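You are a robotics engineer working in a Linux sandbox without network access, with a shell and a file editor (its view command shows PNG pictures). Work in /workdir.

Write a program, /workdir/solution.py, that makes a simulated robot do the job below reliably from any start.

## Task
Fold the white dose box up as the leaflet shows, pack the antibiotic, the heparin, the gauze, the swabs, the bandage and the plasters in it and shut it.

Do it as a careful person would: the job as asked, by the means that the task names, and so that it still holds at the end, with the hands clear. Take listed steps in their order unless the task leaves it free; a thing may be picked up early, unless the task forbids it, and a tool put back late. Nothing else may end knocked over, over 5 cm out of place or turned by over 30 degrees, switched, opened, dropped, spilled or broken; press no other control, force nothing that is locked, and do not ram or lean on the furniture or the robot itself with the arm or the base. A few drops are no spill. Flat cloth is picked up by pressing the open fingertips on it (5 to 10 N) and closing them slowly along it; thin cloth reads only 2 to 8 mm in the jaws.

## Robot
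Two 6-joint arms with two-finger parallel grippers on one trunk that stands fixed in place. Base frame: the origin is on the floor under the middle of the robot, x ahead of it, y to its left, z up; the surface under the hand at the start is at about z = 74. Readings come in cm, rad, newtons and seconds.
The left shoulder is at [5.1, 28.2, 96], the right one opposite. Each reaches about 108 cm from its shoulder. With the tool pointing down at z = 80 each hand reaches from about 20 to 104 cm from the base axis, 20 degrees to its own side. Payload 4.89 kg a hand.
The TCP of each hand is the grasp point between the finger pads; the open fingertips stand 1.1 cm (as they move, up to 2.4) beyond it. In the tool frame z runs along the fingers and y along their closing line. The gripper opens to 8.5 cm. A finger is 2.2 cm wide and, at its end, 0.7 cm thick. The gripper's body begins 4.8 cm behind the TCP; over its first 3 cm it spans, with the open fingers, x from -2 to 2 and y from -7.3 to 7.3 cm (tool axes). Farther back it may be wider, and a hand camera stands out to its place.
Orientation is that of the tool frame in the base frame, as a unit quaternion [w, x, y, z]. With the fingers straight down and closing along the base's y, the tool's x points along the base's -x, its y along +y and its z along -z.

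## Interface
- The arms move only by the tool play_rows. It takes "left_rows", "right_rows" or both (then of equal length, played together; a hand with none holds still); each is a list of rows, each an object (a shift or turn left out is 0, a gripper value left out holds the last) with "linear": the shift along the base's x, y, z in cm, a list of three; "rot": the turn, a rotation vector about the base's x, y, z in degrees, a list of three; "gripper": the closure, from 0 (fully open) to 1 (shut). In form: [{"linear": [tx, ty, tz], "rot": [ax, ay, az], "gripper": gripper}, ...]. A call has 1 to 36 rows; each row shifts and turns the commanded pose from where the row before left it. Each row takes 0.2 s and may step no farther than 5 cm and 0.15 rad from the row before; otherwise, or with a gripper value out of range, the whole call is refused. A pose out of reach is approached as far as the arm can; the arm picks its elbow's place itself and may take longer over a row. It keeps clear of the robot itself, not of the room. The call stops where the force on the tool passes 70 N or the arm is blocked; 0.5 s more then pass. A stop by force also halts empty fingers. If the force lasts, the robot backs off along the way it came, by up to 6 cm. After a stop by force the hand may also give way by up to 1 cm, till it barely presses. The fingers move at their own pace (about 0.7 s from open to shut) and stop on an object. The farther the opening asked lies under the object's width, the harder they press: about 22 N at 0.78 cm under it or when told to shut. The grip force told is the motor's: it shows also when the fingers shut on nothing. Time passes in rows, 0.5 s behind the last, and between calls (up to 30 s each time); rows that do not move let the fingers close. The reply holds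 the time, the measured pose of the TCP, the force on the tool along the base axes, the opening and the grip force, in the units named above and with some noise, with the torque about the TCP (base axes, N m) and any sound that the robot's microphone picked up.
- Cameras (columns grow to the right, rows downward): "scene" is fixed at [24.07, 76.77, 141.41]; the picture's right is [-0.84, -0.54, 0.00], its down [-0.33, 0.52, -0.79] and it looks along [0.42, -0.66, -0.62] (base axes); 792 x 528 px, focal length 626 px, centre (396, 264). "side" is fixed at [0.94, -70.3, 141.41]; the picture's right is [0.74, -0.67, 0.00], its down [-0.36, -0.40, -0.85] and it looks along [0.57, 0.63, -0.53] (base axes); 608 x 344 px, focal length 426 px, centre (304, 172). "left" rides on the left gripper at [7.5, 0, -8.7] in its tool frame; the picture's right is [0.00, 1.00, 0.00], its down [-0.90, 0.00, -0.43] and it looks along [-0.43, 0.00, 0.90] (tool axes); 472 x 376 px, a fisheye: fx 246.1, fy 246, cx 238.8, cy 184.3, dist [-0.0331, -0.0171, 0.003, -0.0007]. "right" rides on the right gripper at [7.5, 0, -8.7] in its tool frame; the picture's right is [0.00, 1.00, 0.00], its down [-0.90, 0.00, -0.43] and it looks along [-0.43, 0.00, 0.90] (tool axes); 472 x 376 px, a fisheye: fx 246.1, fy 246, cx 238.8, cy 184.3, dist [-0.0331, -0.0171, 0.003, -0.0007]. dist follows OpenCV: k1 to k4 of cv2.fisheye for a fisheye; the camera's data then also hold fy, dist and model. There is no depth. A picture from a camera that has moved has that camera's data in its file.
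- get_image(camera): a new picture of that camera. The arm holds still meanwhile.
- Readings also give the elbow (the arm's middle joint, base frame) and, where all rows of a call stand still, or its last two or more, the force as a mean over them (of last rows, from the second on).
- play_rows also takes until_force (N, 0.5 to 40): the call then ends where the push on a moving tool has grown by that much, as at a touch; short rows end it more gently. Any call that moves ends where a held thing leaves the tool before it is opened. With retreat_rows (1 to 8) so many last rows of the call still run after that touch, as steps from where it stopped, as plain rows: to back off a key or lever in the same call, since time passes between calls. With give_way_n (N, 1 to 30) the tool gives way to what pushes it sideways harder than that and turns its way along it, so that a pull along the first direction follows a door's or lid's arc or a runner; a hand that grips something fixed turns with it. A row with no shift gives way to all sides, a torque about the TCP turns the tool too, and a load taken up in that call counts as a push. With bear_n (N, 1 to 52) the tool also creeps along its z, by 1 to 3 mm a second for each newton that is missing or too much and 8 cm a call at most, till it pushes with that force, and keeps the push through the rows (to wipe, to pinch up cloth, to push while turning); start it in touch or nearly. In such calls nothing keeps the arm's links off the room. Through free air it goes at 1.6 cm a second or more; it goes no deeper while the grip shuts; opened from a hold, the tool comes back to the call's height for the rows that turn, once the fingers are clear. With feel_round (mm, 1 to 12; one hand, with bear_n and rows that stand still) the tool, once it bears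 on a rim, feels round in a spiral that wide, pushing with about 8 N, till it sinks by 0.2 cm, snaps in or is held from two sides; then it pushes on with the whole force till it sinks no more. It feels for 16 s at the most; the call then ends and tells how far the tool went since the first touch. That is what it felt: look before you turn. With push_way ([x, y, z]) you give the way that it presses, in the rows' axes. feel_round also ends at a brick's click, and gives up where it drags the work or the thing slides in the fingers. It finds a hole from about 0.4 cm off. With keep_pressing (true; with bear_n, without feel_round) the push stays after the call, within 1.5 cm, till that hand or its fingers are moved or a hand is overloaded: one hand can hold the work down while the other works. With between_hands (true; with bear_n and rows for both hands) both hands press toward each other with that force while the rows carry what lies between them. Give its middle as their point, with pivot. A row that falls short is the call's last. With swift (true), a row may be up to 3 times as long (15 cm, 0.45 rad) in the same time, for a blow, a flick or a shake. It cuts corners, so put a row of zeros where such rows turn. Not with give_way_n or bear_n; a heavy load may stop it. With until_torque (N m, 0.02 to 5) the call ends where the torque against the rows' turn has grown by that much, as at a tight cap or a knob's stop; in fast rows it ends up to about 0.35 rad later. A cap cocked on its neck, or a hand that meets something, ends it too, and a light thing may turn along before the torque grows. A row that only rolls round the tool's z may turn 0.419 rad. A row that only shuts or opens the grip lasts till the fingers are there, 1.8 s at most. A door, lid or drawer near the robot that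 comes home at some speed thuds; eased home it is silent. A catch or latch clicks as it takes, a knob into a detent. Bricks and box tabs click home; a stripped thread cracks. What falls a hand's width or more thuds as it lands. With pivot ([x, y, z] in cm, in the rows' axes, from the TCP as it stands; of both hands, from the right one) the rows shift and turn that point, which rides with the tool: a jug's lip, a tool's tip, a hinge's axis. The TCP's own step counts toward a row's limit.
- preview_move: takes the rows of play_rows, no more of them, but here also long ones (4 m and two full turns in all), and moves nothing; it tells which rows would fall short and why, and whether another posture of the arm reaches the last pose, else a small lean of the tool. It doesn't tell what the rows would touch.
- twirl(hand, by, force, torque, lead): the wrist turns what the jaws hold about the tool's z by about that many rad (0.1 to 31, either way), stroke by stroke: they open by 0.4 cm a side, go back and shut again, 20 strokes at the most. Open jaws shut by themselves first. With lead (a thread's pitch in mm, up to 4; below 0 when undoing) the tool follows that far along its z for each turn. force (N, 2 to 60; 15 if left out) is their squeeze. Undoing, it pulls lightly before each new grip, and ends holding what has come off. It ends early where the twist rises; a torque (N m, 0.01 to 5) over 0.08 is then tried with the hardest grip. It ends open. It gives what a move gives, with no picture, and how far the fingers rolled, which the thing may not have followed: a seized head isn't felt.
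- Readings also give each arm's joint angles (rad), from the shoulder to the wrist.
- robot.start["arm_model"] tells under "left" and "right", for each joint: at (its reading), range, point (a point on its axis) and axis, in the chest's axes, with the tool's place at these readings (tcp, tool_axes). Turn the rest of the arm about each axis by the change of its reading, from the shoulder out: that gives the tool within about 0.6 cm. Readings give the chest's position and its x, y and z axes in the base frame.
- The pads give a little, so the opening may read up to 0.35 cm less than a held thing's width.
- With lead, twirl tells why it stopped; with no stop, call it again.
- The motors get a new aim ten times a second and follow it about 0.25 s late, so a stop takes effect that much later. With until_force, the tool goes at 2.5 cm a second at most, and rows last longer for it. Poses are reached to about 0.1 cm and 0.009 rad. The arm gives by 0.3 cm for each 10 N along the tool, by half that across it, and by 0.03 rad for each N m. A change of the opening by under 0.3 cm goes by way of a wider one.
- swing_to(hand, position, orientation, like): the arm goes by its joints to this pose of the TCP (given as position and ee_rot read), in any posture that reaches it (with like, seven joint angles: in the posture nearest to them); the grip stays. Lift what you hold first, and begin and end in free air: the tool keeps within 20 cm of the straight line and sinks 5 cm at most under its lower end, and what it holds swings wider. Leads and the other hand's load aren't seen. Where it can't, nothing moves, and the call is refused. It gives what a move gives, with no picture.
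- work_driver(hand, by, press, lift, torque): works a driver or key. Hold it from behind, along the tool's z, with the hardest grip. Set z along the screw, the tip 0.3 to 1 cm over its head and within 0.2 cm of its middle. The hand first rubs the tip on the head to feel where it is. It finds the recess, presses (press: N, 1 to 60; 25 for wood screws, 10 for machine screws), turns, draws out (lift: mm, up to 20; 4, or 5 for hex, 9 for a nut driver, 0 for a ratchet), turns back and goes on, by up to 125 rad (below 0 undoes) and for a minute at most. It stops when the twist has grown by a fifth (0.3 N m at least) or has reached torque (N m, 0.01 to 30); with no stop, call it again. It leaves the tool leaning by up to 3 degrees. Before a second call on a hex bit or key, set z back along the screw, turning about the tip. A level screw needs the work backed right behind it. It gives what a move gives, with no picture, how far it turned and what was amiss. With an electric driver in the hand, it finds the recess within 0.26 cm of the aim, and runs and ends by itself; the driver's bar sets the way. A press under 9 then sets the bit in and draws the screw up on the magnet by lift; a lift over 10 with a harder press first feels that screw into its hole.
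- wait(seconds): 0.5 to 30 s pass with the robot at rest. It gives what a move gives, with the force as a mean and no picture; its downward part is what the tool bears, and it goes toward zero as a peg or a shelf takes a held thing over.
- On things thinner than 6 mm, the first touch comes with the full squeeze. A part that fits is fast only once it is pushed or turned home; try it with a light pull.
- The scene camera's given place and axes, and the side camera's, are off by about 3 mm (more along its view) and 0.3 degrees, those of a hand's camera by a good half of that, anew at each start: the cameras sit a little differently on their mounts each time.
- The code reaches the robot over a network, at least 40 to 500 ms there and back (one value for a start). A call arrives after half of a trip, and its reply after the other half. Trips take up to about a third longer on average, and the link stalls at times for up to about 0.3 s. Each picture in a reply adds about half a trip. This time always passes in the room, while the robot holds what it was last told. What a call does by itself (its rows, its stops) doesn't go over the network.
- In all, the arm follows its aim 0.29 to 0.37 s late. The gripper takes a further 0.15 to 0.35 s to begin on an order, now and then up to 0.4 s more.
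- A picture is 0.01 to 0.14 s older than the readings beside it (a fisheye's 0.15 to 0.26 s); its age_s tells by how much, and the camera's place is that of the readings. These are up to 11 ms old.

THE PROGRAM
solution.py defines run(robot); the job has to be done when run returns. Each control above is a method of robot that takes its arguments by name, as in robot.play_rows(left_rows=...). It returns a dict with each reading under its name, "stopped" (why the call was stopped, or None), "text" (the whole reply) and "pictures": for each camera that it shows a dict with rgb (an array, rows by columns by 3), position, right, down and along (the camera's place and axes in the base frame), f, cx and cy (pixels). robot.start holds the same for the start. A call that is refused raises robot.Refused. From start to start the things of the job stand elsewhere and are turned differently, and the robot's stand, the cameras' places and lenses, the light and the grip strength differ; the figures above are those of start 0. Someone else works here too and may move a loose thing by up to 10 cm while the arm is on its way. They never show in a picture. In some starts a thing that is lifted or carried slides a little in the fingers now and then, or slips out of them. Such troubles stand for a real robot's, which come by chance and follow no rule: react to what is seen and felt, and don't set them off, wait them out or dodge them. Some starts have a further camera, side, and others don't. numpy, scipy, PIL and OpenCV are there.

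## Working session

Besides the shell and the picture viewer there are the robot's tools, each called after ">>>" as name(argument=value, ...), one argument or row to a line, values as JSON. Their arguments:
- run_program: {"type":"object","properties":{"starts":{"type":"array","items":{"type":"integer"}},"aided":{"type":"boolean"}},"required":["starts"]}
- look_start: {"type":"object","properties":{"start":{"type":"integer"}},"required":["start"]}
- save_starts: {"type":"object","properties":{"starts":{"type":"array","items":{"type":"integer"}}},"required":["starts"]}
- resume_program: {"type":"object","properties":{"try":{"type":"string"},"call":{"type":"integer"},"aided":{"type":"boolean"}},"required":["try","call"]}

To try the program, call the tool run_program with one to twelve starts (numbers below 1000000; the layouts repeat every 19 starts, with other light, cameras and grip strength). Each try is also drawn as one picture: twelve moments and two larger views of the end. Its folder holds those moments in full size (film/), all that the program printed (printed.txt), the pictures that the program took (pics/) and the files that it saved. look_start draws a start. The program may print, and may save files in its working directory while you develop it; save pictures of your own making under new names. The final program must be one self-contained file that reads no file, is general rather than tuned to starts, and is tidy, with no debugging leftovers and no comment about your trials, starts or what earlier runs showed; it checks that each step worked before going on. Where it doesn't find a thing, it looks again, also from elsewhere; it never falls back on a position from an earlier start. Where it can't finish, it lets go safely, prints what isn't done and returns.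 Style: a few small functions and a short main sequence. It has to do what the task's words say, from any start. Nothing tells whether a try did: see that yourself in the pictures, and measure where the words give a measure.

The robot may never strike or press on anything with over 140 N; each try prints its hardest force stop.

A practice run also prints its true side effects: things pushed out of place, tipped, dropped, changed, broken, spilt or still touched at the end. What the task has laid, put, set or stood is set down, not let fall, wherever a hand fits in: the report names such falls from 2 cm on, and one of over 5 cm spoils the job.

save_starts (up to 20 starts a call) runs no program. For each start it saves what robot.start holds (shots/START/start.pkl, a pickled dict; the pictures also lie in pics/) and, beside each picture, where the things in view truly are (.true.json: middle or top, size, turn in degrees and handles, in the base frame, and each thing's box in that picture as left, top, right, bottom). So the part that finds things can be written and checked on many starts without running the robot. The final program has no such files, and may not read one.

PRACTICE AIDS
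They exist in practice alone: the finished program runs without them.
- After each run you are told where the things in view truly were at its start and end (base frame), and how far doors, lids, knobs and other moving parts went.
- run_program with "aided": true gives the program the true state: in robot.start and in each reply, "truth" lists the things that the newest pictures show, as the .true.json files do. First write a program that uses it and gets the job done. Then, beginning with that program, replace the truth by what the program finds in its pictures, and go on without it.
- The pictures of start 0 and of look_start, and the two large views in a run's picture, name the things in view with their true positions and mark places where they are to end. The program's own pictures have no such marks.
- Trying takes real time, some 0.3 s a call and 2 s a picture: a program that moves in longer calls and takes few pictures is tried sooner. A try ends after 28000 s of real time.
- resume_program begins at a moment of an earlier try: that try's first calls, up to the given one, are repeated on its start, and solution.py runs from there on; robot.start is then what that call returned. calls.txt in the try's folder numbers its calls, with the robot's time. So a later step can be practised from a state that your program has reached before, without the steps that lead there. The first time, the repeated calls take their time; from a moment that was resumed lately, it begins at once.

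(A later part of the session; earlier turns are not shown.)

>>> run_program(
  starts=[9581,9601,9621,9641,9661,9681,9701,9721,9741,9761,9781,9801],
)

```text
start 9581: the program ran to its end; ended at 888 s after 391 calls; force stops 0; side effects: none; picture: runs/070_start9581/film.png
truly, at the start (base frame, cm): white dose box middle [65.4, 0.4, 74.1], turned -171.0 degrees; antibiotic middle [49.4, 26.1, 75.1], turned -119.0 degrees; white dose box inside top [65.4, 0.2, 74.3], turned -171.0 degrees; heparin middle [68.4, 36.0, 75.0], turned -37.0 degrees; gauze middle [87.4, 14.0, 75.0], turned -25.0 degrees; swabs middle [57.9, -54.1, 75.1], turned -134.0 degrees; bandage middle [55.3, -38.3, 75.2], turned 8.0 degrees; plasters middle [75.5, -52.1, 74.9], turned -142.0 degrees; white dose box right lid wing middle [56.7, -25.8, 74.1], turned to 0.0 degrees (shut 90.0, open 0.0); white dose box inner wall middle [62.5, 18.4, 74.1], turned to -0.0 degrees (shut 90.0, open 0.0); white dose box wall top middle [62.9, 15.5, 74.1], turned to -0.0 degrees (shut 90.0, open 0.0); white dose box front wall middle [63.4, 12.6, 74.1], turned to -0.0 degrees (shut 90.0, open 0.0); white dose box lid middle [69.2, -23.4, 74.1], turned to 0.0 degrees (shut 90.0, open 0.0); white dose box right back ear middle [53.7, -13.9, 74.1], turned to 0.0 degrees (shut 90.0, open 0.0); white dose box lid flap middle [71.1, -34.6, 74.1], turned to 0.0 degrees (shut 90.0, open 0.0); white dose box right front ear middle [49.8, 10.3, 74.1], turned to -0.0 degrees (shut 90.0, open 0.0)
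truly, at the end (base frame, cm): white dose box middle [63.6, 8.9, 74.1], turned -178.0 degrees; antibiotic middle [64.4, 4.0, 75.4], turned -87.0 degrees; white dose box inside top [63.6, 8.7, 74.3], turned -178.0 degrees; heparin middle [64.5, 12.5, 75.3], turned -88.0 degrees; gauze middle [58.1, 11.7, 75.3], turned 2.0 degrees; swabs middle [69.6, 12.6, 75.4], turned -178.0 degrees; bandage middle [69.8, 5.4, 75.5], turned 2.0 degrees; plasters middle [58.2, 5.2, 75.2], turned -178.0 degrees; white dose box wall top middle [63.2, 18.2, 79.5], turned to 77.5 degrees (shut 90.0, open 0.0); white dose box front wall middle [63.2, 18.5, 76.8], turned to 89.6 degrees (shut 90.0, open 0.0); white dose box right front ear middle [55.0, 17.9, 76.8], turned to 89.6 degrees (shut 90.0, open 0.0); white dose box inner wall middle [63.2, 17.8, 77.0], turned to 101.6 degrees (shut 90.0, open 0.0); white dose box lid flap middle [63.2, 17.4, 76.6], turned to 87.1 degrees (shut 90.0, open 0.0); white dose box left front ear middle [71.4, 18.6, 76.8], turned to 89.6 degrees (shut 90.0, open 0.0); white dose box lid middle [63.6, 8.3, 79.1], turned to 93.0 degrees (shut 90.0, open 0.0); white dose box right side middle [52.4, 8.4, 76.8], turned to 89.5 degrees (shut 90.0, open 0.0)
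truly, parts that move: white dose box right lid wing turns from 90 (shut) to 0 (open) degrees: 0 at the start, 0 to 168.3 on the way, 96.8 at the end; white dose box inner wall turns from 90 (shut) to 0 (open) degrees: -0 at the start, -0 to 124 on the way, 101.6 at the end; white dose box wall top turns from 90 (shut) to 0 (open) degrees: -0 at the start, -0 to 80.6 on the way, 77.5 at the end; white dose box front wall turns from 90 (shut) to 0 (open) degrees: -0 at the start, -0 to 90.6 on the way, 89.6 at the end; white dose box lid turns from 90 (shut) to 0 (open) degrees: 0 at the start, -2.8 to 93 on the way, 93 at the end; white dose box right back ear turns from 90 (shut) to 0 (open) degrees: 0 at the start, -12.1 to 162.5 on the way, 89.6 at the end; white dose box lid flap turns from 90 (shut) to 0 (open) degrees: 0 at the start, 0 to 137.4 on the way, 87.1 at the end; white dose box right front ear turns from 90 (shut) to 0 (open) degrees: -0 at the start, -12.2 to 162.2 on the way, 89.6 at the end
The box is folded, packed and shut.

start 9601: the program ran to its end; ended at 830 s after 362 calls; force stops 0; side effects: none; picture: runs/070_start9601/film.png
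truly, at the start (base frame, cm): white dose box middle [66.0, 8.2, 74.1], turned -169.0 degrees; antibiotic middle [78.4, 40.9, 75.1], turned 67.0 degrees; white dose box inside top [66.1, 8.1, 74.3], turned -169.0 degrees; heparin middle [85.6, 51.1, 75.0], turned -3.0 degrees; gauze middle [62.3, 40.7, 75.0], turned 143.0 degrees; swabs middle [57.5, -30.9, 75.1], turned -11.0 degrees; bandage middle [86.9, -30.9, 75.2], turned 95.0 degrees; plasters middle [64.1, -43.1, 74.9], turned -99.0 degrees; white dose box right lid wing middle [58.2, -18.2, 74.1], turned to 0.0 degrees (shut 90.0, open 0.0); white dose box right back ear middle [54.8, -6.4, 74.1], turned to 0.0 degrees (shut 90.0, open 0.0); white dose box lid middle [70.7, -15.4, 74.1], turned to 0.0 degrees (shut 90.0, open 0.0); white dose box back wall middle [68.4, -3.9, 74.1], turned to -0.0 degrees (shut 90.0, open 0.0); white dose box inner wall middle [62.5, 26.1, 74.1], turned to -0.0 degrees (shut 90.0, open 0.0); white dose box right side middle [52.5, 5.6, 74.1], turned to 0.0 degrees (shut 90.0, open 0.0); white dose box wall top middle [63.1, 23.3, 74.1], turned to -0.0 degrees (shut 90.0, open 0.0); white dose box front wall middle [63.7, 20.3, 74.1], turned to -0.0 degrees (shut 90.0, open 0.0)
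truly, at the end (base frame, cm): white dose box middle [69.0, 8.9, 74.1], turned -177.0 degrees; antibiotic middle [70.2, 4.1, 75.4], turned 93.0 degrees; white dose box inside top [69.0, 8.7, 74.3], turned -177.0 degrees; heparin middle [70.2, 12.4, 75.3], turned -87.0 degrees; gauze middle [63.9, 11.8, 75.3], turned -177.0 degrees; swabs middle [75.3, 12.5, 75.4], turned 3.0 degrees; bandage middle [75.6, 5.6, 75.5], turned -177.0 degrees; plasters middle [63.6, 5.0, 75.2], turned -177.0 degrees; white dose box wall top middle [68.5, 18.2, 79.5], turned to 78.2 degrees (shut 90.0, open 0.0); white dose box front wall middle [68.5, 18.5, 76.8], turned to 89.6 degrees (shut 90.0, open 0.0); white dose box right front ear middle [60.3, 17.8, 76.8], turned to 89.6 degrees (shut 90.0, open 0.0); white dose box inner wall middle [68.5, 17.8, 77.0], turned to 100.9 degrees (shut 90.0, open 0.0); white dose box lid flap middle [68.5, 17.5, 76.6], turned to 87.7 degrees (shut 90.0, open 0.0); white dose box left front ear middle [76.7, 18.6, 76.8], turned to 89.6 degrees (shut 90.0, open 0.0); white dose box lid middle [69.0, 8.3, 79.1], turned to 92.5 degrees (shut 90.0, open 0.0); white dose box right lid wing middle [58.6, 8.1, 77.0], turned to 96.4 degrees (shut 90.0, open 0.0)
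truly, parts that move: white dose box right lid wing turns from 90 (shut) to 0 (open) degrees: 0 at the start, 0 to 167.9 on the way, 96.4 at the end; white dose box right back ear turns from 90 (shut) to 0 (open) degrees: 0 at the start, -13.1 to 161.4 on the way, 89.7 at the end; white dose box lid turns from 90 (shut) to 0 (open) degrees: 0 at the start, -2.8 to 92.5 on the way, 92.5 at the end; white dose box back wall turns from 90 (shut) to 0 (open) degrees: -0 at the start, -0 to 90.1 on the way, 89.6 at the end; white dose box inner wall turns from 90 (shut) to 0 (open) degrees: -0 at the start, -0 to 124 on the way, 100.9 at the end; white dose box right side turns from 90 (shut) to 0 (open) degrees: 0 at the start, 0 to 141 on the way, 91 at the end; white dose box wall top turns from 90 (shut) to 0 (open) degrees: -0 at the start, -0 to 80.7 on the way, 78.2 at the end; white dose box front wall turns from 90 (shut) to 0 (open) degrees: -0 at the start, -0.1 to 90.6 on the way, 89.6 at the end
The box is folded, packed and shut.

start 9621: the program ran to its end; ended at 898 s after 361 calls; force stops 0; side effects: none; picture: runs/070_start9621/film.png
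truly, at the start (base frame, cm): white dose box middle [63.9, -2.2, 74.1], turned -173.0 degrees; antibiotic middle [50.8, 32.9, 75.1], turned 107.0 degrees; white dose box inside top [63.9, -2.3, 74.3], turned -173.0 degrees; heparin middle [59.4, 24.5, 75.0], turned 173.0 degrees; gauze middle [81.1, 27.9, 75.0], turned -100.0 degrees; swabs middle [62.1, -48.4, 75.1], turned 153.0 degrees; bandage middle [75.7, -55.9, 75.2], turned -174.0 degrees; plasters middle [78.0, -46.4, 74.9], turned 17.0 degrees; white dose box right lid wing middle [54.4, -28.1, 74.1], turned to 0.0 degrees (shut 90.0, open 0.0); white dose box lid middle [67.0, -26.1, 74.1], turned to 0.0 degrees (shut 90.0, open 0.0); white dose box right back ear middle [51.8, -16.1, 74.1], turned to 0.0 degrees (shut 90.0, open 0.0); white dose box lid flap middle [68.5, -37.4, 74.1], turned to 0.0 degrees (shut 90.0, open 0.0); white dose box back wall middle [65.5, -14.4, 74.1], turned to -0.0 degrees (shut 90.0, open 0.0); white dose box wall top middle [62.0, 13.0, 74.1], turned to -0.0 degrees (shut 90.0, open 0.0); white dose box right front ear middle [48.7, 8.2, 74.1], turned to -0.0 degrees (shut 90.0, open 0.0); white dose box inner wall middle [61.6, 15.9, 74.1], turned to -0.0 degrees (shut 90.0, open 0.0)
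truly, at the end (base frame, cm): white dose box middle [65.1, 0.4, 74.1], turned -176.0 degrees; antibiotic middle [66.1, -4.4, 75.4], turned 94.0 degrees; white dose box inside top [65.1, 0.2, 74.3], turned -176.0 degrees; heparin middle [66.2, 3.7, 75.3], turned 94.0 degrees; gauze middle [59.8, 3.1, 75.3], turned -176.0 degrees; swabs middle [71.2, 4.1, 75.4], turned -177.0 degrees; bandage middle [71.4, -2.9, 75.5], turned -176.0 degrees; plasters middle [59.5, -3.6, 75.2], turned 4.0 degrees; white dose box wall top middle [64.5, 9.7, 79.5], turned to 77.7 degrees (shut 90.0, open 0.0); white dose box front wall middle [64.5, 10.1, 76.8], turned to 89.6 degrees (shut 90.0, open 0.0); white dose box right front ear middle [56.3, 9.2, 76.8], turned to 89.6 degrees (shut 90.0, open 0.0); white dose box inner wall middle [64.5, 9.4, 77.0], turned to 101.4 degrees (shut 90.0, open 0.0); white dose box lid flap middle [64.6, 8.9, 77.0], turned to 86.9 degrees (shut 90.0, open 0.0); white dose box left front ear middle [72.7, 10.2, 76.8], turned to 89.6 degrees (shut 90.0, open 0.0); white dose box lid middle [65.1, -0.3, 79.4], turned to 92.9 degrees (shut 90.0, open 0.0); white dose box right lid wing middle [54.8, -0.6, 77.3], turned to 99.2 degrees (shut 90.0, open 0.0)
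truly, parts that move: white dose box right lid wing turns from 90 (shut) to 0 (open) degrees: 0 at the start, 0 to 171.8 on the way, 99.2 at the end; white dose box lid turns from 90 (shut) to 0 (open) degrees: 0 at the start, -2.8 to 92.9 on the way, 92.9 at the end; white dose box right back ear turns from 90 (shut) to 0 (open) degrees: 0 at the start, -8.4 to 161.2 on the way, 89.5 at the end; white dose box lid flap turns from 90 (shut) to 0 (open) degrees: 0 at the start, 0 to 137.9 on the way, 86.9 at the end; white dose box back wall turns from 90 (shut) to 0 (open) degrees: -0 at the start, -0 to 90.4 on the way, 87.7 at the end; white dose box wall top turns from 90 (shut) to 0 (open) degrees: -0 at the start, -0 to 80.7 on the way, 77.7 at the end; white dose box right front ear turns from 90 (shut) to 0 (open) degrees: -0 at the start, -8.5 to 162.3 on the way, 89.6 at the end; white dose box inner wall turns from 90 (shut) to 0 (open) degrees: -0 at the start, -0 to 123.7 on the way, 101.4 at the end
The box is folded, packed and shut.

start 9641: the program ran to its end; ended at 1015 s after 458 calls; force stops 0; side effects: none; picture: runs/070_start9641/film.png
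truly, at the start (base frame, cm): white dose box middle [65.5, 6.3, 74.1], turned 163.0 degrees; antibiotic middle [71.4, 44.8, 75.1], turned 164.0 degrees; white dose box inside top [65.5, 6.1, 74.3], turned 163.0 degrees; heparin middle [57.3, 38.1, 75.0], turned -111.0 degrees; gauze middle [85.4, 32.4, 75.0], turned 30.0 degrees; swabs middle [74.6, -35.4, 75.1], turned -111.0 degrees; bandage middle [72.0, -51.8, 75.2], turned -30.0 degrees; plasters middle [95.5, -40.9, 74.9], turned -61.0 degrees; white dose box left lid wing middle [70.4, -20.9, 74.1], turned to 0.0 degrees (shut 90.0, open 0.0); white dose box lid middle [58.3, -16.7, 74.1], turned to 0.0 degrees (shut 90.0, open 0.0); white dose box left back ear middle [75.0, -9.6, 74.1], turned to 0.0 degrees (shut 90.0, open 0.0); white dose box lid flap middle [54.9, -27.6, 74.1], turned to 0.0 degrees (shut 90.0, open 0.0); white dose box back wall middle [61.8, -5.5, 74.1], turned to -0.0 degrees (shut 90.0, open 0.0); white dose box right front ear middle [56.0, 22.1, 74.1], turned to -0.0 degrees (shut 90.0, open 0.0); white dose box right side middle [52.4, 10.4, 74.1], turned to 0.0 degrees (shut 90.0, open 0.0); white dose box right lid wing middle [46.0, -13.2, 74.1], turned to 0.0 degrees (shut 90.0, open 0.0)
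truly, at the end (base frame, cm): white dose box middle [65.8, 9.0, 74.1], turned 177.0 degrees; antibiotic middle [66.3, 4.3, 75.4], turned 87.0 degrees; white dose box inside top [65.8, 8.9, 74.3], turned 177.0 degrees; heparin middle [67.2, 12.5, 75.3], turned -93.0 degrees; gauze middle [60.7, 12.7, 75.3], turned -3.0 degrees; swabs middle [72.3, 12.0, 75.4], turned 177.0 degrees; bandage middle [72.1, 5.0, 75.5], turned -3.0 degrees; plasters middle [59.9, 5.6, 75.2], turned -3.0 degrees; white dose box wall top middle [66.2, 18.4, 79.5], turned to 77.5 degrees (shut 90.0, open 0.0); white dose box front wall middle [66.3, 18.7, 76.8], turned to 89.6 degrees (shut 90.0, open 0.0); white dose box right front ear middle [58.0, 18.7, 76.8], turned to 89.6 degrees (shut 90.0, open 0.0); white dose box inner wall middle [66.2, 18.0, 77.0], turned to 101.5 degrees (shut 90.0, open 0.0); white dose box lid flap middle [66.2, 17.6, 76.6], turned to 87.4 degrees (shut 90.0, open 0.0); white dose box left front ear middle [74.4, 18.0, 76.8], turned to 89.6 degrees (shut 90.0, open 0.0); white dose box lid middle [65.8, 8.5, 79.1], turned to 92.7 degrees (shut 90.0, open 0.0); white dose box right lid wing middle [55.3, 9.2, 77.0], turned to 95.6 degrees (shut 90.0, open 0.0)
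truly, parts that move: white dose box left lid wing turns from 90 (shut) to 0 (open) degrees: 0 at the start, 0 to 172 on the way, 99 at the end; white dose box lid turns from 90 (shut) to 0 (open) degrees: 0 at the start, -2.7 to 92.7 on the way, 92.7 at the end; white dose box left back ear turns from 90 (shut) to 0 (open) degrees: 0 at the start, -17.8 to 161.6 on the way, 89.6 at the end; white dose box lid flap turns from 90 (shut) to 0 (open) degrees: 0 at the start, 0 to 138.1 on the way, 87.4 at the end; white dose box back wall turns from 90 (shut) to 0 (open) degrees: -0 at the start, -0 to 90 on the way, 89.4 at the end; white dose box right front ear turns from 90 (shut) to 0 (open) degrees: -0 at the start, -12.7 to 160.2 on the way, 89.6 at the end; white dose box right side turns from 90 (shut) to 0 (open) degrees: 0 at the start, 0 to 140.8 on the way, 89.5 at the end; white dose box right lid wing turns from 90 (shut) to 0 (open) degrees: 0 at the start, 0 to 166.8 on the way, 95.6 at the end
The box is folded, packed and shut.

start 9661: the program ran to its end; ended at 940 s after 428 calls; force stops 0; side effects: none; picture: runs/070_start9661/film.png
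truly, at the start (base frame, cm): white dose box middle [74.4, 13.1, 74.2], turned -163.0 degrees; antibiotic middle [69.6, 55.2, 75.1], turned -99.0 degrees; white dose box inside top [74.5, 12.9, 74.3], turned -163.0 degrees; heparin middle [75.4, 42.0, 75.0], turned -105.0 degrees; gauze middle [101.8, 35.0, 75.0], turned 80.0 degrees; swabs middle [65.2, -25.3, 75.1], turned -43.0 degrees; bandage middle [61.0, -39.9, 75.2], turned 117.0 degrees; plasters middle [80.2, -35.6, 74.9], turned 40.0 degrees; white dose box right lid wing middle [69.5, -14.1, 74.1], turned to 0.0 degrees (shut 90.0, open 0.0); white dose box inner wall middle [69.0, 30.5, 74.1], turned to 0.0 degrees (shut 90.0, open 0.0); white dose box wall top middle [69.9, 27.7, 74.1], turned to 0.0 degrees (shut 90.0, open 0.0); white dose box front wall middle [70.8, 24.9, 74.2], turned to 0.0 degrees (shut 90.0, open 0.0); white dose box lid flap middle [84.9, -20.8, 74.1], turned to 0.0 degrees (shut 90.0, open 0.0); white dose box left front ear middle [84.0, 28.9, 74.1], turned to 0.0 degrees (shut 90.0, open 0.0); white dose box lid middle [81.6, -10.0, 74.1], turned to 0.0 degrees (shut 90.0, open 0.0); white dose box right front ear middle [57.6, 20.7, 74.2], turned to 0.0 degrees (shut 90.0, open 0.0)
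truly, at the end (base frame, cm): white dose box middle [69.4, 9.2, 74.1], turned -177.0 degrees; antibiotic middle [70.4, 4.4, 75.4], turned -87.0 degrees; white dose box inside top [69.4, 9.0, 74.3], turned -177.0 degrees; heparin middle [70.8, 12.6, 75.3], turned -87.0 degrees; gauze middle [64.1, 12.2, 75.3], turned 3.0 degrees; swabs middle [75.5, 12.7, 75.4], turned 3.0 degrees; bandage middle [75.8, 5.7, 75.5], turned -177.0 degrees; plasters middle [64.0, 5.4, 75.2], turned 3.0 degrees; white dose box wall top middle [69.0, 18.5, 79.5], turned to 77.4 degrees (shut 90.0, open 0.0); white dose box front wall middle [69.0, 18.8, 76.8], turned to 89.6 degrees (shut 90.0, open 0.0); white dose box right front ear middle [60.8, 18.1, 76.8], turned to 89.6 degrees (shut 90.0, open 0.0); white dose box inner wall middle [69.0, 18.1, 77.0], turned to 101.6 degrees (shut 90.0, open 0.0); white dose box lid flap middle [69.0, 17.7, 76.6], turned to 85.6 degrees (shut 90.0, open 0.0); white dose box left front ear middle [77.2, 18.9, 76.8], turned to 89.6 degrees (shut 90.0, open 0.0); white dose box lid middle [69.5, 8.5, 79.1], turned to 94.3 degrees (shut 90.0, open 0.0); white dose box right side middle [58.3, 8.6, 76.8], turned to 89.9 degrees (shut 90.0, open 0.0)
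truly, parts that move: white dose box right lid wing turns from 90 (shut) to 0 (open) degrees: 0 at the start, 0 to 165.8 on the way, 94.7 at the end; white dose box inner wall turns from 90 (shut) to 0 (open) degrees: 0 at the start, 0 to 122.9 on the way, 101.6 at the end; white dose box wall top turns from 90 (shut) to 0 (open) degrees: 0 at the start, 0 to 80.5 on the way, 77.4 at the end; white dose box front wall turns from 90 (shut) to 0 (open) degrees: 0 at the start, -0.1 to 90.6 on the way, 89.6 at the end; white dose box lid flap turns from 90 (shut) to 0 (open) degrees: 0 at the start, 0 to 137.7 on the way, 85.6 at the end; white dose box left front ear turns from 90 (shut) to 0 (open) degrees: 0 at the start, -18.1 to 161.5 on the way, 89.6 at the end; white dose box lid turns from 90 (shut) to 0 (open) degrees: 0 at the start, -2.8 to 94.3 on the way, 94.3 at the end; white dose box right front ear turns from 90 (shut) to 0 (open) degrees: 0 at the start, -10.1 to 158.9 on the way, 89.6 at the end
The box is folded, packed and shut.

start 9681: the program ran to its end; ended at 1061 s after 373 calls; force stops 0; side effects: none; picture: runs/070_start9681/film.png
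truly, at the start (base frame, cm): white dose box middle [75.5, 11.0, 74.1], turned -172.0 degrees; antibiotic middle [87.6, 37.6, 75.1], turned -130.0 degrees; white dose box inside top [75.5, 10.8, 74.3], turned -172.0 degrees; heparin middle [65.6, 42.4, 75.0], turned 109.0 degrees; gauze middle [89.8, 50.7, 75.0], turned -83.0 degrees; swabs middle [73.3, -41.7, 75.1], turned 171.0 degrees; bandage middle [89.1, -50.2, 75.2], turned -159.0 degrees; plasters middle [93.3, -35.6, 74.9], turned -121.0 degrees; white dose box right lid wing middle [66.3, -15.0, 74.1], turned to 0.0 degrees (shut 90.0, open 0.0); white dose box right back ear middle [63.6, -3.1, 74.1], turned to 0.0 degrees (shut 90.0, open 0.0); white dose box right front ear middle [60.1, 21.2, 74.1], turned to -0.0 degrees (shut 90.0, open 0.0); white dose box lid middle [78.9, -12.9, 74.1], turned to 0.0 degrees (shut 90.0, open 0.0); white dose box lid flap middle [80.5, -24.1, 74.1], turned to 0.0 degrees (shut 90.0, open 0.0); white dose box inner wall middle [72.9, 29.1, 74.1], turned to -0.0 degrees (shut 90.0, open 0.0); white dose box wall top middle [73.3, 26.2, 74.1], turned to -0.0 degrees (shut 90.0, open 0.0); white dose box back wall middle [77.2, -1.2, 74.1], turned to -0.0 degrees (shut 90.0, open 0.0)
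truly, at the end (base frame, cm): white dose box middle [71.1, 7.4, 74.1], turned -178.0 degrees; antibiotic middle [71.9, 2.7, 75.4], turned -88.0 degrees; white dose box inside top [71.1, 7.2, 74.3], turned -178.0 degrees; heparin middle [72.0, 10.7, 75.3], turned 92.0 degrees; gauze middle [65.7, 10.6, 75.3], turned 2.0 degrees; swabs middle [77.2, 10.8, 75.4], turned -178.0 degrees; bandage middle [77.4, 3.8, 75.5], turned -178.0 degrees; plasters middle [65.6, 3.3, 75.2], turned -178.0 degrees; white dose box wall top middle [70.8, 16.7, 79.5], turned to 78.0 degrees (shut 90.0, open 0.0); white dose box front wall middle [70.8, 17.1, 76.8], turned to 89.6 degrees (shut 90.0, open 0.0); white dose box right front ear middle [62.5, 16.4, 76.8], turned to 89.6 degrees (shut 90.0, open 0.0); white dose box inner wall middle [70.8, 16.4, 77.0], turned to 101.0 degrees (shut 90.0, open 0.0); white dose box lid flap middle [70.8, 15.9, 76.6], turned to 86.5 degrees (shut 90.0, open 0.0); white dose box left front ear middle [78.9, 17.0, 76.7], turned to 89.6 degrees (shut 90.0, open 0.0); white dose box lid middle [71.1, 6.8, 79.1], turned to 93.5 degrees (shut 90.0, open 0.0); white dose box right side middle [59.9, 7.0, 76.8], turned to 89.5 degrees (shut 90.0, open 0.0)
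truly, parts that move: white dose box right lid wing turns from 90 (shut) to 0 (open) degrees: 0 at the start, 0 to 168.6 on the way, 97.7 at the end; white dose box right back ear turns from 90 (shut) to 0 (open) degrees: 0 at the start, -9.1 to 164.6 on the way, 89.5 at the end; white dose box right front ear turns from 90 (shut) to 0 (open) degrees: -0 at the start, -9.1 to 163.1 on the way, 89.6 at the end; white dose box lid turns from 90 (shut) to 0 (open) degrees: 0 at the start, -2.8 to 93.5 on the way, 93.5 at the end; white dose box lid flap turns from 90 (shut) to 0 (open) degrees: 0 at the start, 0 to 137.1 on the way, 86.5 at the end; white dose box inner wall turns from 90 (shut) to 0 (open) degrees: -0 at the start, -0 to 124.8 on the way, 101 at the end; white dose box wall top turns from 90 (shut) to 0 (open) degrees: -0 at the start, -0 to 80.2 on the way, 78 at the end; white dose box back wall turns from 90 (shut) to 0 (open) degrees: -0 at the start, -0 to 90.1 on the way, 88.6 at the end
The box is folded, packed and shut.

start 9701: the program ran to its end; ended at 934 s after 393 calls; force stops 0; side effects: none; picture: runs/070_start9701/film.png
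truly, at the start (base frame, cm): white dose box middle [73.7, 0.2, 74.1], turned 170.0 degrees; antibiotic middle [69.1, 44.3, 75.1], turned 64.0 degrees; white dose box inside top [73.6, 0.0, 74.3], turned 170.0 degrees; heparin middle [81.4, 25.6, 75.0], turned -5.0 degrees; gauze middle [96.7, 44.0, 75.0], turned -135.0 degrees; swabs middle [79.3, -47.4, 75.1], turned 12.0 degrees; bandage middle [61.1, -44.1, 75.2], turned 172.0 degrees; plasters middle [91.0, -45.4, 74.9], turned 170.0 degrees; white dose box lid flap middle [67.3, -34.7, 74.1], turned to 0.0 degrees (shut 90.0, open 0.0); white dose box lid middle [69.4, -23.6, 74.1], turned to 0.0 degrees (shut 90.0, open 0.0); white dose box right lid wing middle [56.7, -21.6, 74.1], turned to 0.0 degrees (shut 90.0, open 0.0); white dose box left lid wing middle [81.9, -26.2, 74.1], turned to 0.0 degrees (shut 90.0, open 0.0); white dose box back wall middle [71.5, -12.0, 74.1], turned to -0.0 degrees (shut 90.0, open 0.0); white dose box right back ear middle [57.9, -9.4, 74.1], turned to 0.0 degrees (shut 90.0, open 0.0); white dose box left back ear middle [85.1, -14.3, 74.1], turned to 0.0 degrees (shut 90.0, open 0.0); white dose box right side middle [60.1, 2.6, 74.1], turned to 0.0 degrees (shut 90.0, open 0.0)
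truly, at the end (base frame, cm): white dose box middle [70.8, 7.0, 74.1], turned 179.0 degrees; antibiotic middle [71.8, 2.1, 75.4], turned 89.0 degrees; white dose box inside top [70.8, 6.8, 74.3], turned 179.0 degrees; heparin middle [72.3, 10.5, 75.3], turned -90.0 degrees; gauze middle [65.6, 10.6, 75.3], turned 179.0 degrees; swabs middle [77.3, 10.1, 75.4], turned 0.0 degrees; bandage middle [77.1, 3.4, 75.5], turned 179.0 degrees; plasters middle [65.3, 3.5, 75.2], turned 179.0 degrees; white dose box wall top middle [70.9, 16.3, 79.5], turned to 77.5 degrees (shut 90.0, open 0.0); white dose box front wall middle [70.9, 16.7, 76.8], turned to 89.6 degrees (shut 90.0, open 0.0); white dose box right front ear middle [62.7, 16.4, 76.8], turned to 89.6 degrees (shut 90.0, open 0.0); white dose box inner wall middle [70.9, 16.0, 77.0], turned to 101.6 degrees (shut 90.0, open 0.0); white dose box lid flap middle [70.9, 15.6, 76.6], turned to 88.1 degrees (shut 90.0, open 0.0); white dose box left front ear middle [79.2, 16.2, 76.8], turned to 89.6 degrees (shut 90.0, open 0.0); white dose box lid middle [70.8, 6.5, 79.1], turned to 92.1 degrees (shut 90.0, open 0.0); white dose box right lid wing middle [60.3, 6.9, 77.0], turned to 95.9 degrees (shut 90.0, open 0.0)
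truly, parts that move: white dose box lid flap turns from 90 (shut) to 0 (open) degrees: 0 at the start, 0 to 136.9 on the way, 88.1 at the end; white dose box lid turns from 90 (shut) to 0 (open) degrees: 0 at the start, -2.8 to 92.1 on the way, 92.1 at the end; white dose box right lid wing turns from 90 (shut) to 0 (open) degrees: 0 at the start, 0 to 167 on the way, 95.9 at the end; white dose box left lid wing turns from 90 (shut) to 0 (open) degrees: 0 at the start, 0 to 172 on the way, 99.2 at the end; white dose box back wall turns from 90 (shut) to 0 (open) degrees: -0 at the start, -0.1 to 90.2 on the way, 89.9 at the end; white dose box right back ear turns from 90 (shut) to 0 (open) degrees: 0 at the start, -10.7 to 161.5 on the way, 89.6 at the end; white dose box left back ear turns from 90 (shut) to 0 (open) degrees: 0 at the start, -19 to 162.5 on the way, 89.6 at the end; white dose box right side turns from 90 (shut) to 0 (open) degrees: 0 at the start, 0 to 139.8 on the way, 89.5 at the end
The box is folded, packed and shut.

start 9721: the program ran to its end; ended at 889 s after 374 calls; force stops 0; side effects: none; picture: runs/070_start9721/film.png
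truly, at the start (base frame, cm): white dose box middle [77.0, 6.1, 74.1], turned 177.0 degrees; antibiotic middle [71.8, 40.3, 75.1], turned 114.0 degrees; white dose box inside top [77.0, 5.9, 74.3], turned 177.0 degrees; heparin middle [99.3, 32.0, 75.0], turned 180.0 degrees; gauze middle [88.4, 39.9, 75.0], turned 58.0 degrees; swabs middle [59.6, -37.7, 75.1], turned -25.0 degrees; bandage middle [70.2, -47.6, 75.2], turned 120.0 degrees; plasters middle [98.0, -35.4, 74.9], turned 117.0 degrees; white dose box right lid wing middle [62.8, -17.6, 74.1], turned to 0.0 degrees (shut 90.0, open 0.0); white dose box right front ear middle [63.9, 19.1, 74.1], turned to -0.0 degrees (shut 90.0, open 0.0); white dose box right back ear middle [62.5, -5.4, 74.1], turned to 0.0 degrees (shut 90.0, open 0.0); white dose box lid flap middle [74.9, -29.4, 74.1], turned to 0.0 degrees (shut 90.0, open 0.0); white dose box right side middle [63.2, 6.9, 74.1], turned to 0.0 degrees (shut 90.0, open 0.0); white dose box inner wall middle [78.0, 24.3, 74.1], turned to -0.0 degrees (shut 90.0, open 0.0); white dose box wall top middle [77.9, 21.4, 74.1], turned to -0.0 degrees (shut 90.0, open 0.0); white dose box lid middle [75.6, -18.0, 74.1], turned to 0.0 degrees (shut 90.0, open 0.0)
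truly, at the end (base frame, cm): white dose box middle [71.7, 7.3, 74.1], turned -180.0 degrees; antibiotic middle [72.5, 2.4, 75.4], turned 90.0 degrees; white dose box inside top [71.7, 7.1, 74.3], turned -180.0 degrees; heparin middle [73.0, 10.5, 75.3], turned 90.0 degrees; gauze middle [66.6, 10.4, 75.3], turned 0.0 degrees; swabs middle [78.0, 10.7, 75.4], turned 0.0 degrees; bandage middle [78.0, 3.7, 75.5], turned -179.0 degrees; plasters middle [66.1, 3.5, 75.2], turned -179.0 degrees; white dose box wall top middle [71.7, 16.6, 79.5], turned to 77.1 degrees (shut 90.0, open 0.0); white dose box front wall middle [71.7, 16.9, 76.8], turned to 89.6 degrees (shut 90.0, open 0.0); white dose box right front ear middle [63.5, 16.6, 76.8], turned to 89.6 degrees (shut 90.0, open 0.0); white dose box inner wall middle [71.7, 16.2, 77.0], turned to 101.9 degrees (shut 90.0, open 0.0); white dose box lid flap middle [71.7, 15.8, 76.9], turned to 86.6 degrees (shut 90.0, open 0.0); white dose box left front ear middle [79.9, 16.6, 76.8], turned to 89.6 degrees (shut 90.0, open 0.0); white dose box lid middle [71.7, 6.6, 79.3], turned to 93.2 degrees (shut 90.0, open 0.0); white dose box right lid wing middle [61.2, 6.8, 77.2], turned to 95.9 degrees (shut 90.0, open 0.0)
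truly, parts that move: white dose box right lid wing turns from 90 (shut) to 0 (open) degrees: 0 at the start, 0 to 166.8 on the way, 95.9 at the end; white dose box right front ear turns from 90 (shut) to 0 (open) degrees: -0 at the start, -12.4 to 161.7 on the way, 89.6 at the end; white dose box right back ear turns from 90 (shut) to 0 (open) degrees: 0 at the start, -12.4 to 161 on the way, 89.5 at the end; white dose box lid flap turns from 90 (shut) to 0 (open) degrees: 0 at the start, 0 to 136.8 on the way, 86.6 at the end; white dose box right side turns from 90 (shut) to 0 (open) degrees: 0 at the start, 0 to 140.6 on the way, 90.4 at the end; white dose box inner wall turns from 90 (shut) to 0 (open) degrees: -0 at the start, -0 to 123.5 on the way, 101.9 at the end; white dose box wall top turns from 90 (shut) to 0 (open) degrees: -0 at the start, -0 to 80.3 on the way, 77.1 at the end; white dose box lid turns from 90 (shut) to 0 (open) degrees: 0 at the start, -2.8 to 93.4 on the way, 93.2 at the end
The box is folded, packed and shut.

start 9741: the program ran to its end; ended at 913 s after 391 calls; force stops 0; side effects: none; picture: runs/070_start9741/film.png
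truly, at the start (base frame, cm): white dose box middle [65.1, 6.3, 74.1], turned 153.0 degrees; antibiotic middle [64.2, 44.2, 75.1], turned -141.0 degrees; white dose box inside top [65.0, 6.2, 74.3], turned 153.0 degrees; heparin middle [58.0, 34.6, 75.0], turned 129.0 degrees; gauze middle [81.9, 44.2, 75.0], turned 4.0 degrees; swabs middle [65.3, -30.4, 75.1], turned -178.0 degrees; bandage middle [56.9, -36.0, 75.2], turned 104.0 degrees; plasters middle [78.9, -31.7, 74.9], turned 41.0 degrees; white dose box inner wall middle [73.5, 22.5, 74.1], turned to -0.0 degrees (shut 90.0, open 0.0); white dose box wall top middle [72.2, 19.9, 74.1], turned to -0.0 degrees (shut 90.0, open 0.0); white dose box front wall middle [70.8, 17.3, 74.1], turned to -0.0 degrees (shut 90.0, open 0.0); white dose box right front ear middle [58.5, 23.6, 74.1], turned to -0.0 degrees (shut 90.0, open 0.0); white dose box right side middle [52.8, 12.7, 74.1], turned to 0.0 degrees (shut 90.0, open 0.0); white dose box left front ear middle [83.0, 10.9, 74.1], turned to -0.0 degrees (shut 90.0, open 0.0); white dose box lid middle [54.0, -15.1, 74.1], turned to -0.0 degrees (shut 90.0, open 0.0); white dose box left lid wing middle [65.2, -21.3, 74.1], turned to 0.0 degrees (shut 90.0, open 0.0)
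truly, at the end (base frame, cm): white dose box middle [65.5, 11.4, 74.1], turned 176.0 degrees; antibiotic middle [65.8, 6.6, 75.4], turned -94.0 degrees; white dose box inside top [65.5, 11.2, 74.3], turned 176.0 degrees; heparin middle [66.7, 14.8, 75.3], turned 86.0 degrees; gauze middle [60.4, 15.1, 75.3], turned -4.0 degrees; swabs middle [72.0, 14.2, 75.4], turned 176.0 degrees; bandage middle [71.3, 7.4, 75.5], turned 176.0 degrees; plasters middle [59.6, 8.0, 75.2], turned -3.0 degrees; white dose box wall top middle [66.1, 20.7, 79.5], turned to 78.1 degrees (shut 90.0, open 0.0); white dose box front wall middle [66.1, 21.1, 76.8], turned to 89.6 degrees (shut 90.0, open 0.0); white dose box right front ear middle [57.8, 21.2, 76.8], turned to 89.6 degrees (shut 90.0, open 0.0); white dose box inner wall middle [66.0, 20.4, 77.0], turned to 101.0 degrees (shut 90.0, open 0.0); white dose box lid flap middle [66.0, 20.0, 76.6], turned to 88.1 degrees (shut 90.0, open 0.0); white dose box left front ear middle [74.2, 20.2, 76.7], turned to 89.6 degrees (shut 90.0, open 0.0); white dose box lid middle [65.4, 10.9, 79.1], turned to 92.1 degrees (shut 90.0, open 0.0); white dose box right lid wing middle [55.0, 11.8, 77.0], turned to 95.9 degrees (shut 90.0, open 0.0)
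truly, parts that move: white dose box inner wall turns from 90 (shut) to 0 (open) degrees: -0 at the start, -0 to 123.4 on the way, 101 at the end; white dose box wall top turns from 90 (shut) to 0 (open) degrees: -0 at the start, -0 to 80.6 on the way, 78.1 at the end; white dose box front wall turns from 90 (shut) to 0 (open) degrees: -0 at the start, -0 to 90.6 on the way, 89.6 at the end; white dose box right front ear turns from 90 (shut) to 0 (open) degrees: -0 at the start, -8.3 to 162.9 on the way, 89.6 at the end; white dose box right side turns from 90 (shut) to 0 (open) degrees: 0 at the start, 0 to 138.7 on the way, 89.5 at the end; white dose box left front ear turns from 90 (shut) to 0 (open) degrees: -0 at the start, -24.5 to 160.6 on the way, 89.6 at the end; white dose box lid turns from 90 (shut) to 0 (open) degrees: -0 at the start, -2.4 to 92.1 on the way, 92.1 at the end; white dose box left lid wing turns from 90 (shut) to 0 (open) degrees: 0 at the start, 0 to 172 on the way, 99.2 at the end
The box is folded, packed and shut.

start 9761: the program ran to its end; ended at 1021 s after 431 calls; force stops 0; side effects: none; picture: runs/070_start9761/film.png
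truly, at the start (base frame, cm): white dose box middle [61.2, -1.8, 74.1], turned 162.0 degrees; antibiotic middle [46.8, 24.6, 75.1], turned -131.0 degrees; white dose box inside top [61.2, -1.9, 74.3], turned 162.0 degrees; heparin middle [70.8, 27.7, 75.0], turned 68.0 degrees; gauze middle [49.4, 33.4, 75.0], turned -179.0 degrees; swabs middle [55.2, -56.1, 75.1], turned -175.0 degrees; bandage middle [53.4, -47.4, 75.2], turned 99.0 degrees; plasters middle [71.1, -46.5, 74.9], turned 155.0 degrees; white dose box front wall middle [65.0, 10.0, 74.1], turned to -0.0 degrees (shut 90.0, open 0.0); white dose box wall top middle [66.0, 12.8, 74.1], turned to -0.0 degrees (shut 90.0, open 0.0); white dose box right front ear middle [51.9, 14.2, 74.1], turned to -0.0 degrees (shut 90.0, open 0.0); white dose box inner wall middle [66.9, 15.6, 74.1], turned to -0.0 degrees (shut 90.0, open 0.0); white dose box left lid wing middle [65.8, -29.0, 74.1], turned to 0.0 degrees (shut 90.0, open 0.0); white dose box lid flap middle [50.3, -35.5, 74.1], turned to 0.0 degrees (shut 90.0, open 0.0); white dose box right side middle [48.1, 2.5, 74.1], turned to 0.0 degrees (shut 90.0, open 0.0); white dose box lid middle [53.8, -24.7, 74.1], turned to 0.0 degrees (shut 90.0, open 0.0)
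truly, at the end (base frame, cm): white dose box middle [58.5, 0.9, 74.1], turned 177.0 degrees; antibiotic middle [58.8, -3.7, 75.4], turned -92.0 degrees; white dose box inside top [58.5, 0.7, 74.3], turned 177.0 degrees; heparin middle [59.7, 4.3, 75.3], turned 87.0 degrees; gauze middle [53.5, 4.4, 75.3], turned 178.0 degrees; swabs middle [64.7, 3.8, 75.4], turned 177.0 degrees; bandage middle [64.5, -3.1, 75.5], turned 177.0 degrees; plasters middle [52.8, -2.5, 75.2], turned 177.0 degrees; white dose box wall top middle [59.0, 10.2, 79.5], turned to 81.2 degrees (shut 90.0, open 0.0); white dose box front wall middle [59.0, 10.6, 76.8], turned to 89.5 degrees (shut 90.0, open 0.0); white dose box right front ear middle [50.8, 10.6, 76.8], turned to 89.6 degrees (shut 90.0, open 0.0); white dose box inner wall middle [59.0, 9.9, 77.0], turned to 98.0 degrees (shut 90.0, open 0.0); white dose box lid flap middle [58.9, 9.5, 76.6], turned to 88.1 degrees (shut 90.0, open 0.0); white dose box left front ear middle [67.1, 9.8, 76.7], turned to 89.6 degrees (shut 90.0, open 0.0); white dose box lid middle [58.5, 0.4, 79.1], turned to 92.1 degrees (shut 90.0, open 0.0); white dose box right lid wing middle [48.0, 1.2, 77.0], turned to 96.4 degrees (shut 90.0, open 0.0)
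truly, parts that move: white dose box front wall turns from 90 (shut) to 0 (open) degrees: -0 at the start, -0.1 to 90.6 on the way, 89.5 at the end; white dose box wall top turns from 90 (shut) to 0 (open) degrees: -0 at the start, -0 to 84.3 on the way, 81.2 at the end; white dose box right front ear turns from 90 (shut) to 0 (open) degrees: -0 at the start, -12.4 to 163 on the way, 89.6 at the end; white dose box inner wall turns from 90 (shut) to 0 (open) degrees: -0 at the start, -0 to 125 on the way, 98 at the end; white dose box left lid wing turns from 90 (shut) to 0 (open) degrees: 0 at the start, 0 to 172 on the way, 99.4 at the end; white dose box lid flap turns from 90 (shut) to 0 (open) degrees: 0 at the start, 0 to 135.6 on the way, 88.1 at the end; white dose box right side turns from 90 (shut) to 0 (open) degrees: 0 at the start, 0 to 140.6 on the way, 89.5 at the end; white dose box lid turns from 90 (shut) to 0 (open) degrees: 0 at the start, -2.4 to 92.1 on the way, 92.1 at the end
The box is folded, packed and shut.

start 9781: the program ran to its end; ended at 927 s after 392 calls; force stops 0; side effects: none; picture: runs/070_start9781/film.png
truly, at the start (base frame, cm): white dose box middle [70.1, 15.9, 74.1], turned -176.0 degrees; antibiotic middle [62.2, 43.2, 75.1], turned -130.0 degrees; white dose box inside top [70.1, 15.8, 74.3], turned -176.0 degrees; heparin middle [47.9, 51.2, 75.0], turned -72.0 degrees; gauze middle [76.4, 48.6, 75.0], turned 15.0 degrees; swabs middle [47.9, -29.2, 75.1], turned -61.0 degrees; bandage middle [61.1, -43.3, 75.2], turned 94.0 degrees; plasters middle [85.6, -40.3, 74.9], turned 121.0 degrees; white dose box lid flap middle [72.4, -19.5, 74.1], turned to 0.0 degrees (shut 90.0, open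 0.0); white dose box lid middle [71.7, -8.1, 74.1], turned to 0.0 degrees (shut 90.0, open 0.0); white dose box right lid wing middle [58.9, -9.3, 74.1], turned to 0.0 degrees (shut 90.0, open 0.0); white dose box left lid wing middle [84.4, -7.7, 74.1], turned to 0.0 degrees (shut 90.0, open 0.0); white dose box right front ear middle [55.5, 27.3, 74.1], turned to -0.0 degrees (shut 90.0, open 0.0); white dose box back wall middle [70.9, 3.6, 74.1], turned to -0.0 degrees (shut 90.0, open 0.0); white dose box right back ear middle [57.1, 2.8, 74.1], turned to 0.0 degrees (shut 90.0, open 0.0); white dose box inner wall middle [68.9, 34.1, 74.1], turned to -0.0 degrees (shut 90.0, open 0.0)
truly, at the end (base frame, cm): white dose box middle [67.9, 11.3, 74.1], turned -179.0 degrees; antibiotic middle [68.9, 6.3, 75.4], turned -88.0 degrees; white dose box inside top [68.0, 11.2, 74.3], turned -179.0 degrees; heparin middle [69.1, 14.9, 75.3], turned -88.0 degrees; gauze middle [62.8, 14.3, 75.3], turned 2.0 degrees; swabs middle [74.3, 14.8, 75.4], turned 2.0 degrees; bandage middle [74.3, 7.6, 75.5], turned -179.0 degrees; plasters middle [62.5, 7.4, 75.2], turned -178.0 degrees; white dose box wall top middle [67.7, 20.7, 79.5], turned to 78.2 degrees (shut 90.0, open 0.0); white dose box front wall middle [67.7, 21.0, 76.8], turned to 89.6 degrees (shut 90.0, open 0.0); white dose box right front ear middle [59.5, 20.5, 76.8], turned to 89.6 degrees (shut 90.0, open 0.0); white dose box lid flap middle [67.7, 19.8, 77.5], turned to 88.0 degrees (shut 90.0, open 0.0); white dose box inner wall middle [67.7, 20.3, 77.0], turned to 100.8 degrees (shut 90.0, open 0.0); white dose box left front ear middle [76.0, 20.9, 76.8], turned to 89.6 degrees (shut 90.0, open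 0.0); white dose box lid middle [68.0, 10.6, 79.6], turned to 91.6 degrees (shut 90.0, open 0.0); white dose box right lid wing middle [57.5, 10.7, 77.5], turned to 96.8 degrees (shut 90.0, open 0.0)
truly, parts that move: white dose box lid flap turns from 90 (shut) to 0 (open) degrees: 0 at the start, 0 to 137.5 on the way, 88 at the end; white dose box lid turns from 90 (shut) to 0 (open) degrees: 0 at the start, -2.3 to 92 on the way, 91.6 at the end; white dose box right lid wing turns from 90 (shut) to 0 (open) degrees: 0 at the start, 0 to 168.1 on the way, 96.8 at the end; white dose box left lid wing turns from 90 (shut) to 0 (open) degrees: 0 at the start, 0 to 172 on the way, 99.4 at the end; white dose box right front ear turns from 90 (shut) to 0 (open) degrees: -0 at the start, -9.5 to 162.5 on the way, 89.6 at the end; white dose box back wall turns from 90 (shut) to 0 (open) degrees: -0 at the start, -0 to 90.3 on the way, 87.6 at the end; white dose box right back ear turns from 90 (shut) to 0 (open) degrees: 0 at the start, -9.5 to 162 on the way, 89.5 at the end; white dose box inner wall turns from 90 (shut) to 0 (open) degrees: -0 at the start, -0 to 123.4 on the way, 100.8 at the end
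The box is folded, packed and shut.

start 9801: the program ran to its end; ended at 950 s after 362 calls; force stops 0; side effects: none; picture: runs/070_start9801/film.png
truly, at the start (base frame, cm): white dose box middle [72.7, 5.7, 74.1], turned -176.0 degrees; antibiotic middle [52.3, 17.1, 75.1], turned 84.0 degrees; white dose box inside top [72.7, 5.5, 74.3], turned -176.0 degrees; heparin middle [66.3, 35.7, 75.0], turned -27.0 degrees; gauze middle [87.0, 37.5, 75.0], turned -80.0 degrees; swabs middle [76.4, -41.2, 75.1], turned -72.0 degrees; bandage middle [62.8, -41.3, 75.2], turned 161.0 degrees; plasters middle [58.0, -57.0, 74.9], turned -107.0 degrees; white dose box lid flap middle [74.9, -29.8, 74.1], turned to 0.0 degrees (shut 90.0, open 0.0); white dose box right front ear middle [58.2, 17.0, 74.1], turned to -0.0 degrees (shut 90.0, open 0.0); white dose box right lid wing middle [61.5, -19.6, 74.1], turned to 0.0 degrees (shut 90.0, open 0.0); white dose box lid middle [74.2, -18.4, 74.1], turned to 0.0 degrees (shut 90.0, open 0.0); white dose box right side middle [58.9, 4.8, 74.1], turned to 0.0 degrees (shut 90.0, open 0.0); white dose box wall top middle [71.8, 21.0, 74.1], turned to -0.0 degrees (shut 90.0, open 0.0); white dose box front wall middle [72.0, 18.0, 74.1], turned to -0.0 degrees (shut 90.0, open 0.0); white dose box inner wall middle [71.6, 23.9, 74.1], turned to -0.0 degrees (shut 90.0, open 0.0)
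truly, at the end (base frame, cm): white dose box middle [71.8, 6.9, 74.1], turned -178.0 degrees; antibiotic middle [73.0, 1.8, 75.4], turned 92.0 degrees; white dose box inside top [71.9, 6.7, 74.3], turned -178.0 degrees; heparin middle [73.2, 10.2, 75.3], turned -88.0 degrees; gauze middle [66.8, 9.9, 75.3], turned 2.0 degrees; swabs middle [78.2, 10.4, 75.4], turned 2.0 degrees; bandage middle [78.3, 3.4, 75.5], turned -178.0 degrees; plasters middle [66.2, 3.1, 75.2], turned -178.0 degrees; white dose box wall top middle [71.5, 16.2, 79.5], turned to 78.1 degrees (shut 90.0, open 0.0); white dose box front wall middle [71.5, 16.5, 76.8], turned to 89.6 degrees (shut 90.0, open 0.0); white dose box right front ear middle [63.3, 15.9, 76.8], turned to 89.6 degrees (shut 90.0, open 0.0); white dose box inner wall middle [71.5, 15.8, 77.0], turned to 101.0 degrees (shut 90.0, open 0.0); white dose box lid flap middle [71.6, 15.4, 76.6], turned to 87.0 degrees (shut 90.0, open 0.0); white dose box left front ear middle [79.8, 16.5, 76.8], turned to 89.6 degrees (shut 90.0, open 0.0); white dose box lid middle [71.9, 6.3, 79.1], turned to 93.1 degrees (shut 90.0, open 0.0); white dose box right side middle [60.7, 6.5, 76.8], turned to 89.6 degrees (shut 90.0, open 0.0)
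truly, parts that move: white dose box lid flap turns from 90 (shut) to 0 (open) degrees: 0 at the start, 0 to 139.4 on the way, 87 at the end; white dose box right front ear turns from 90 (shut) to 0 (open) degrees: -0 at the start, -13.2 to 162.1 on the way, 89.6 at the end; white dose box right lid wing turns from 90 (shut) to 0 (open) degrees: 0 at the start, 0 to 167.4 on the way, 96.7 at the end; white dose box lid turns from 90 (shut) to 0 (open) degrees: 0 at the start, -2.7 to 93.1 on the way, 93.1 at the end; white dose box right side turns from 90 (shut) to 0 (open) degrees: 0 at the start, 0 to 141 on the way, 89.6 at the end; white dose box wall top turns from 90 (shut) to 0 (open) degrees: -0 at the start, -0 to 81 on the way, 78.1 at the end; white dose box front wall turns from 90 (shut) to 0 (open) degrees: -0 at the start, -0.1 to 90.6 on the way, 89.6 at the end; white dose box inner wall turns from 90 (shut) to 0 (open) degrees: -0 at the start, -0 to 123.6 on the way, 101 at the end
The box is folded, packed and shut.
```

```bash
cd /workdir && cmp solution.py final_070.py && echo same && wc -l solution.py && ls -d runs/070_start* && ls runs/070_start9581 runs/070_start9581/film && for d in runs/070_start*; do echo "== $d"; cat $d/printed.txt | tail -20; done
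```

```text
same
1290 solution.py
runs/070_start9581
runs/070_start9601
runs/070_start9621
runs/070_start9641
runs/070_start9661
runs/070_start9681
runs/070_start9701
runs/070_start9721
runs/070_start9741
runs/070_start9761
runs/070_start9781
runs/070_start9801
runs/070_start9581:
calls.txt
film
film.png
pics
printed.txt
solution.py

runs/070_start9581/film:
00_0s.png
01_42s.png
02_71s.png
03_111s.png
04_162s.png
05_203s.png
06_286s.png
07_358s.png
08_504s.png
09_696s.png
10_776s.png
11_888s.png
== runs/070_start9581
The box is folded, packed and shut.
== runs/070_start9601
The box is folded, packed and shut.
== runs/070_start9621
The box is folded, packed and shut.
== runs/070_start9641
The box is folded, packed and shut.
== runs/070_start9661
The box is folded, packed and shut.
== runs/070_start9681
The box is folded, packed and shut.
== runs/070_start9701
The box is folded, packed and shut.
== runs/070_start9721
The box is folded, packed and shut.
== runs/070_start9741
The box is folded, packed and shut.
== runs/070_start9761
The box is folded, packed and shut.
== runs/070_start9781
The box is folded, packed and shut.
== runs/070_start9801
The box is folded, packed and shut.
```

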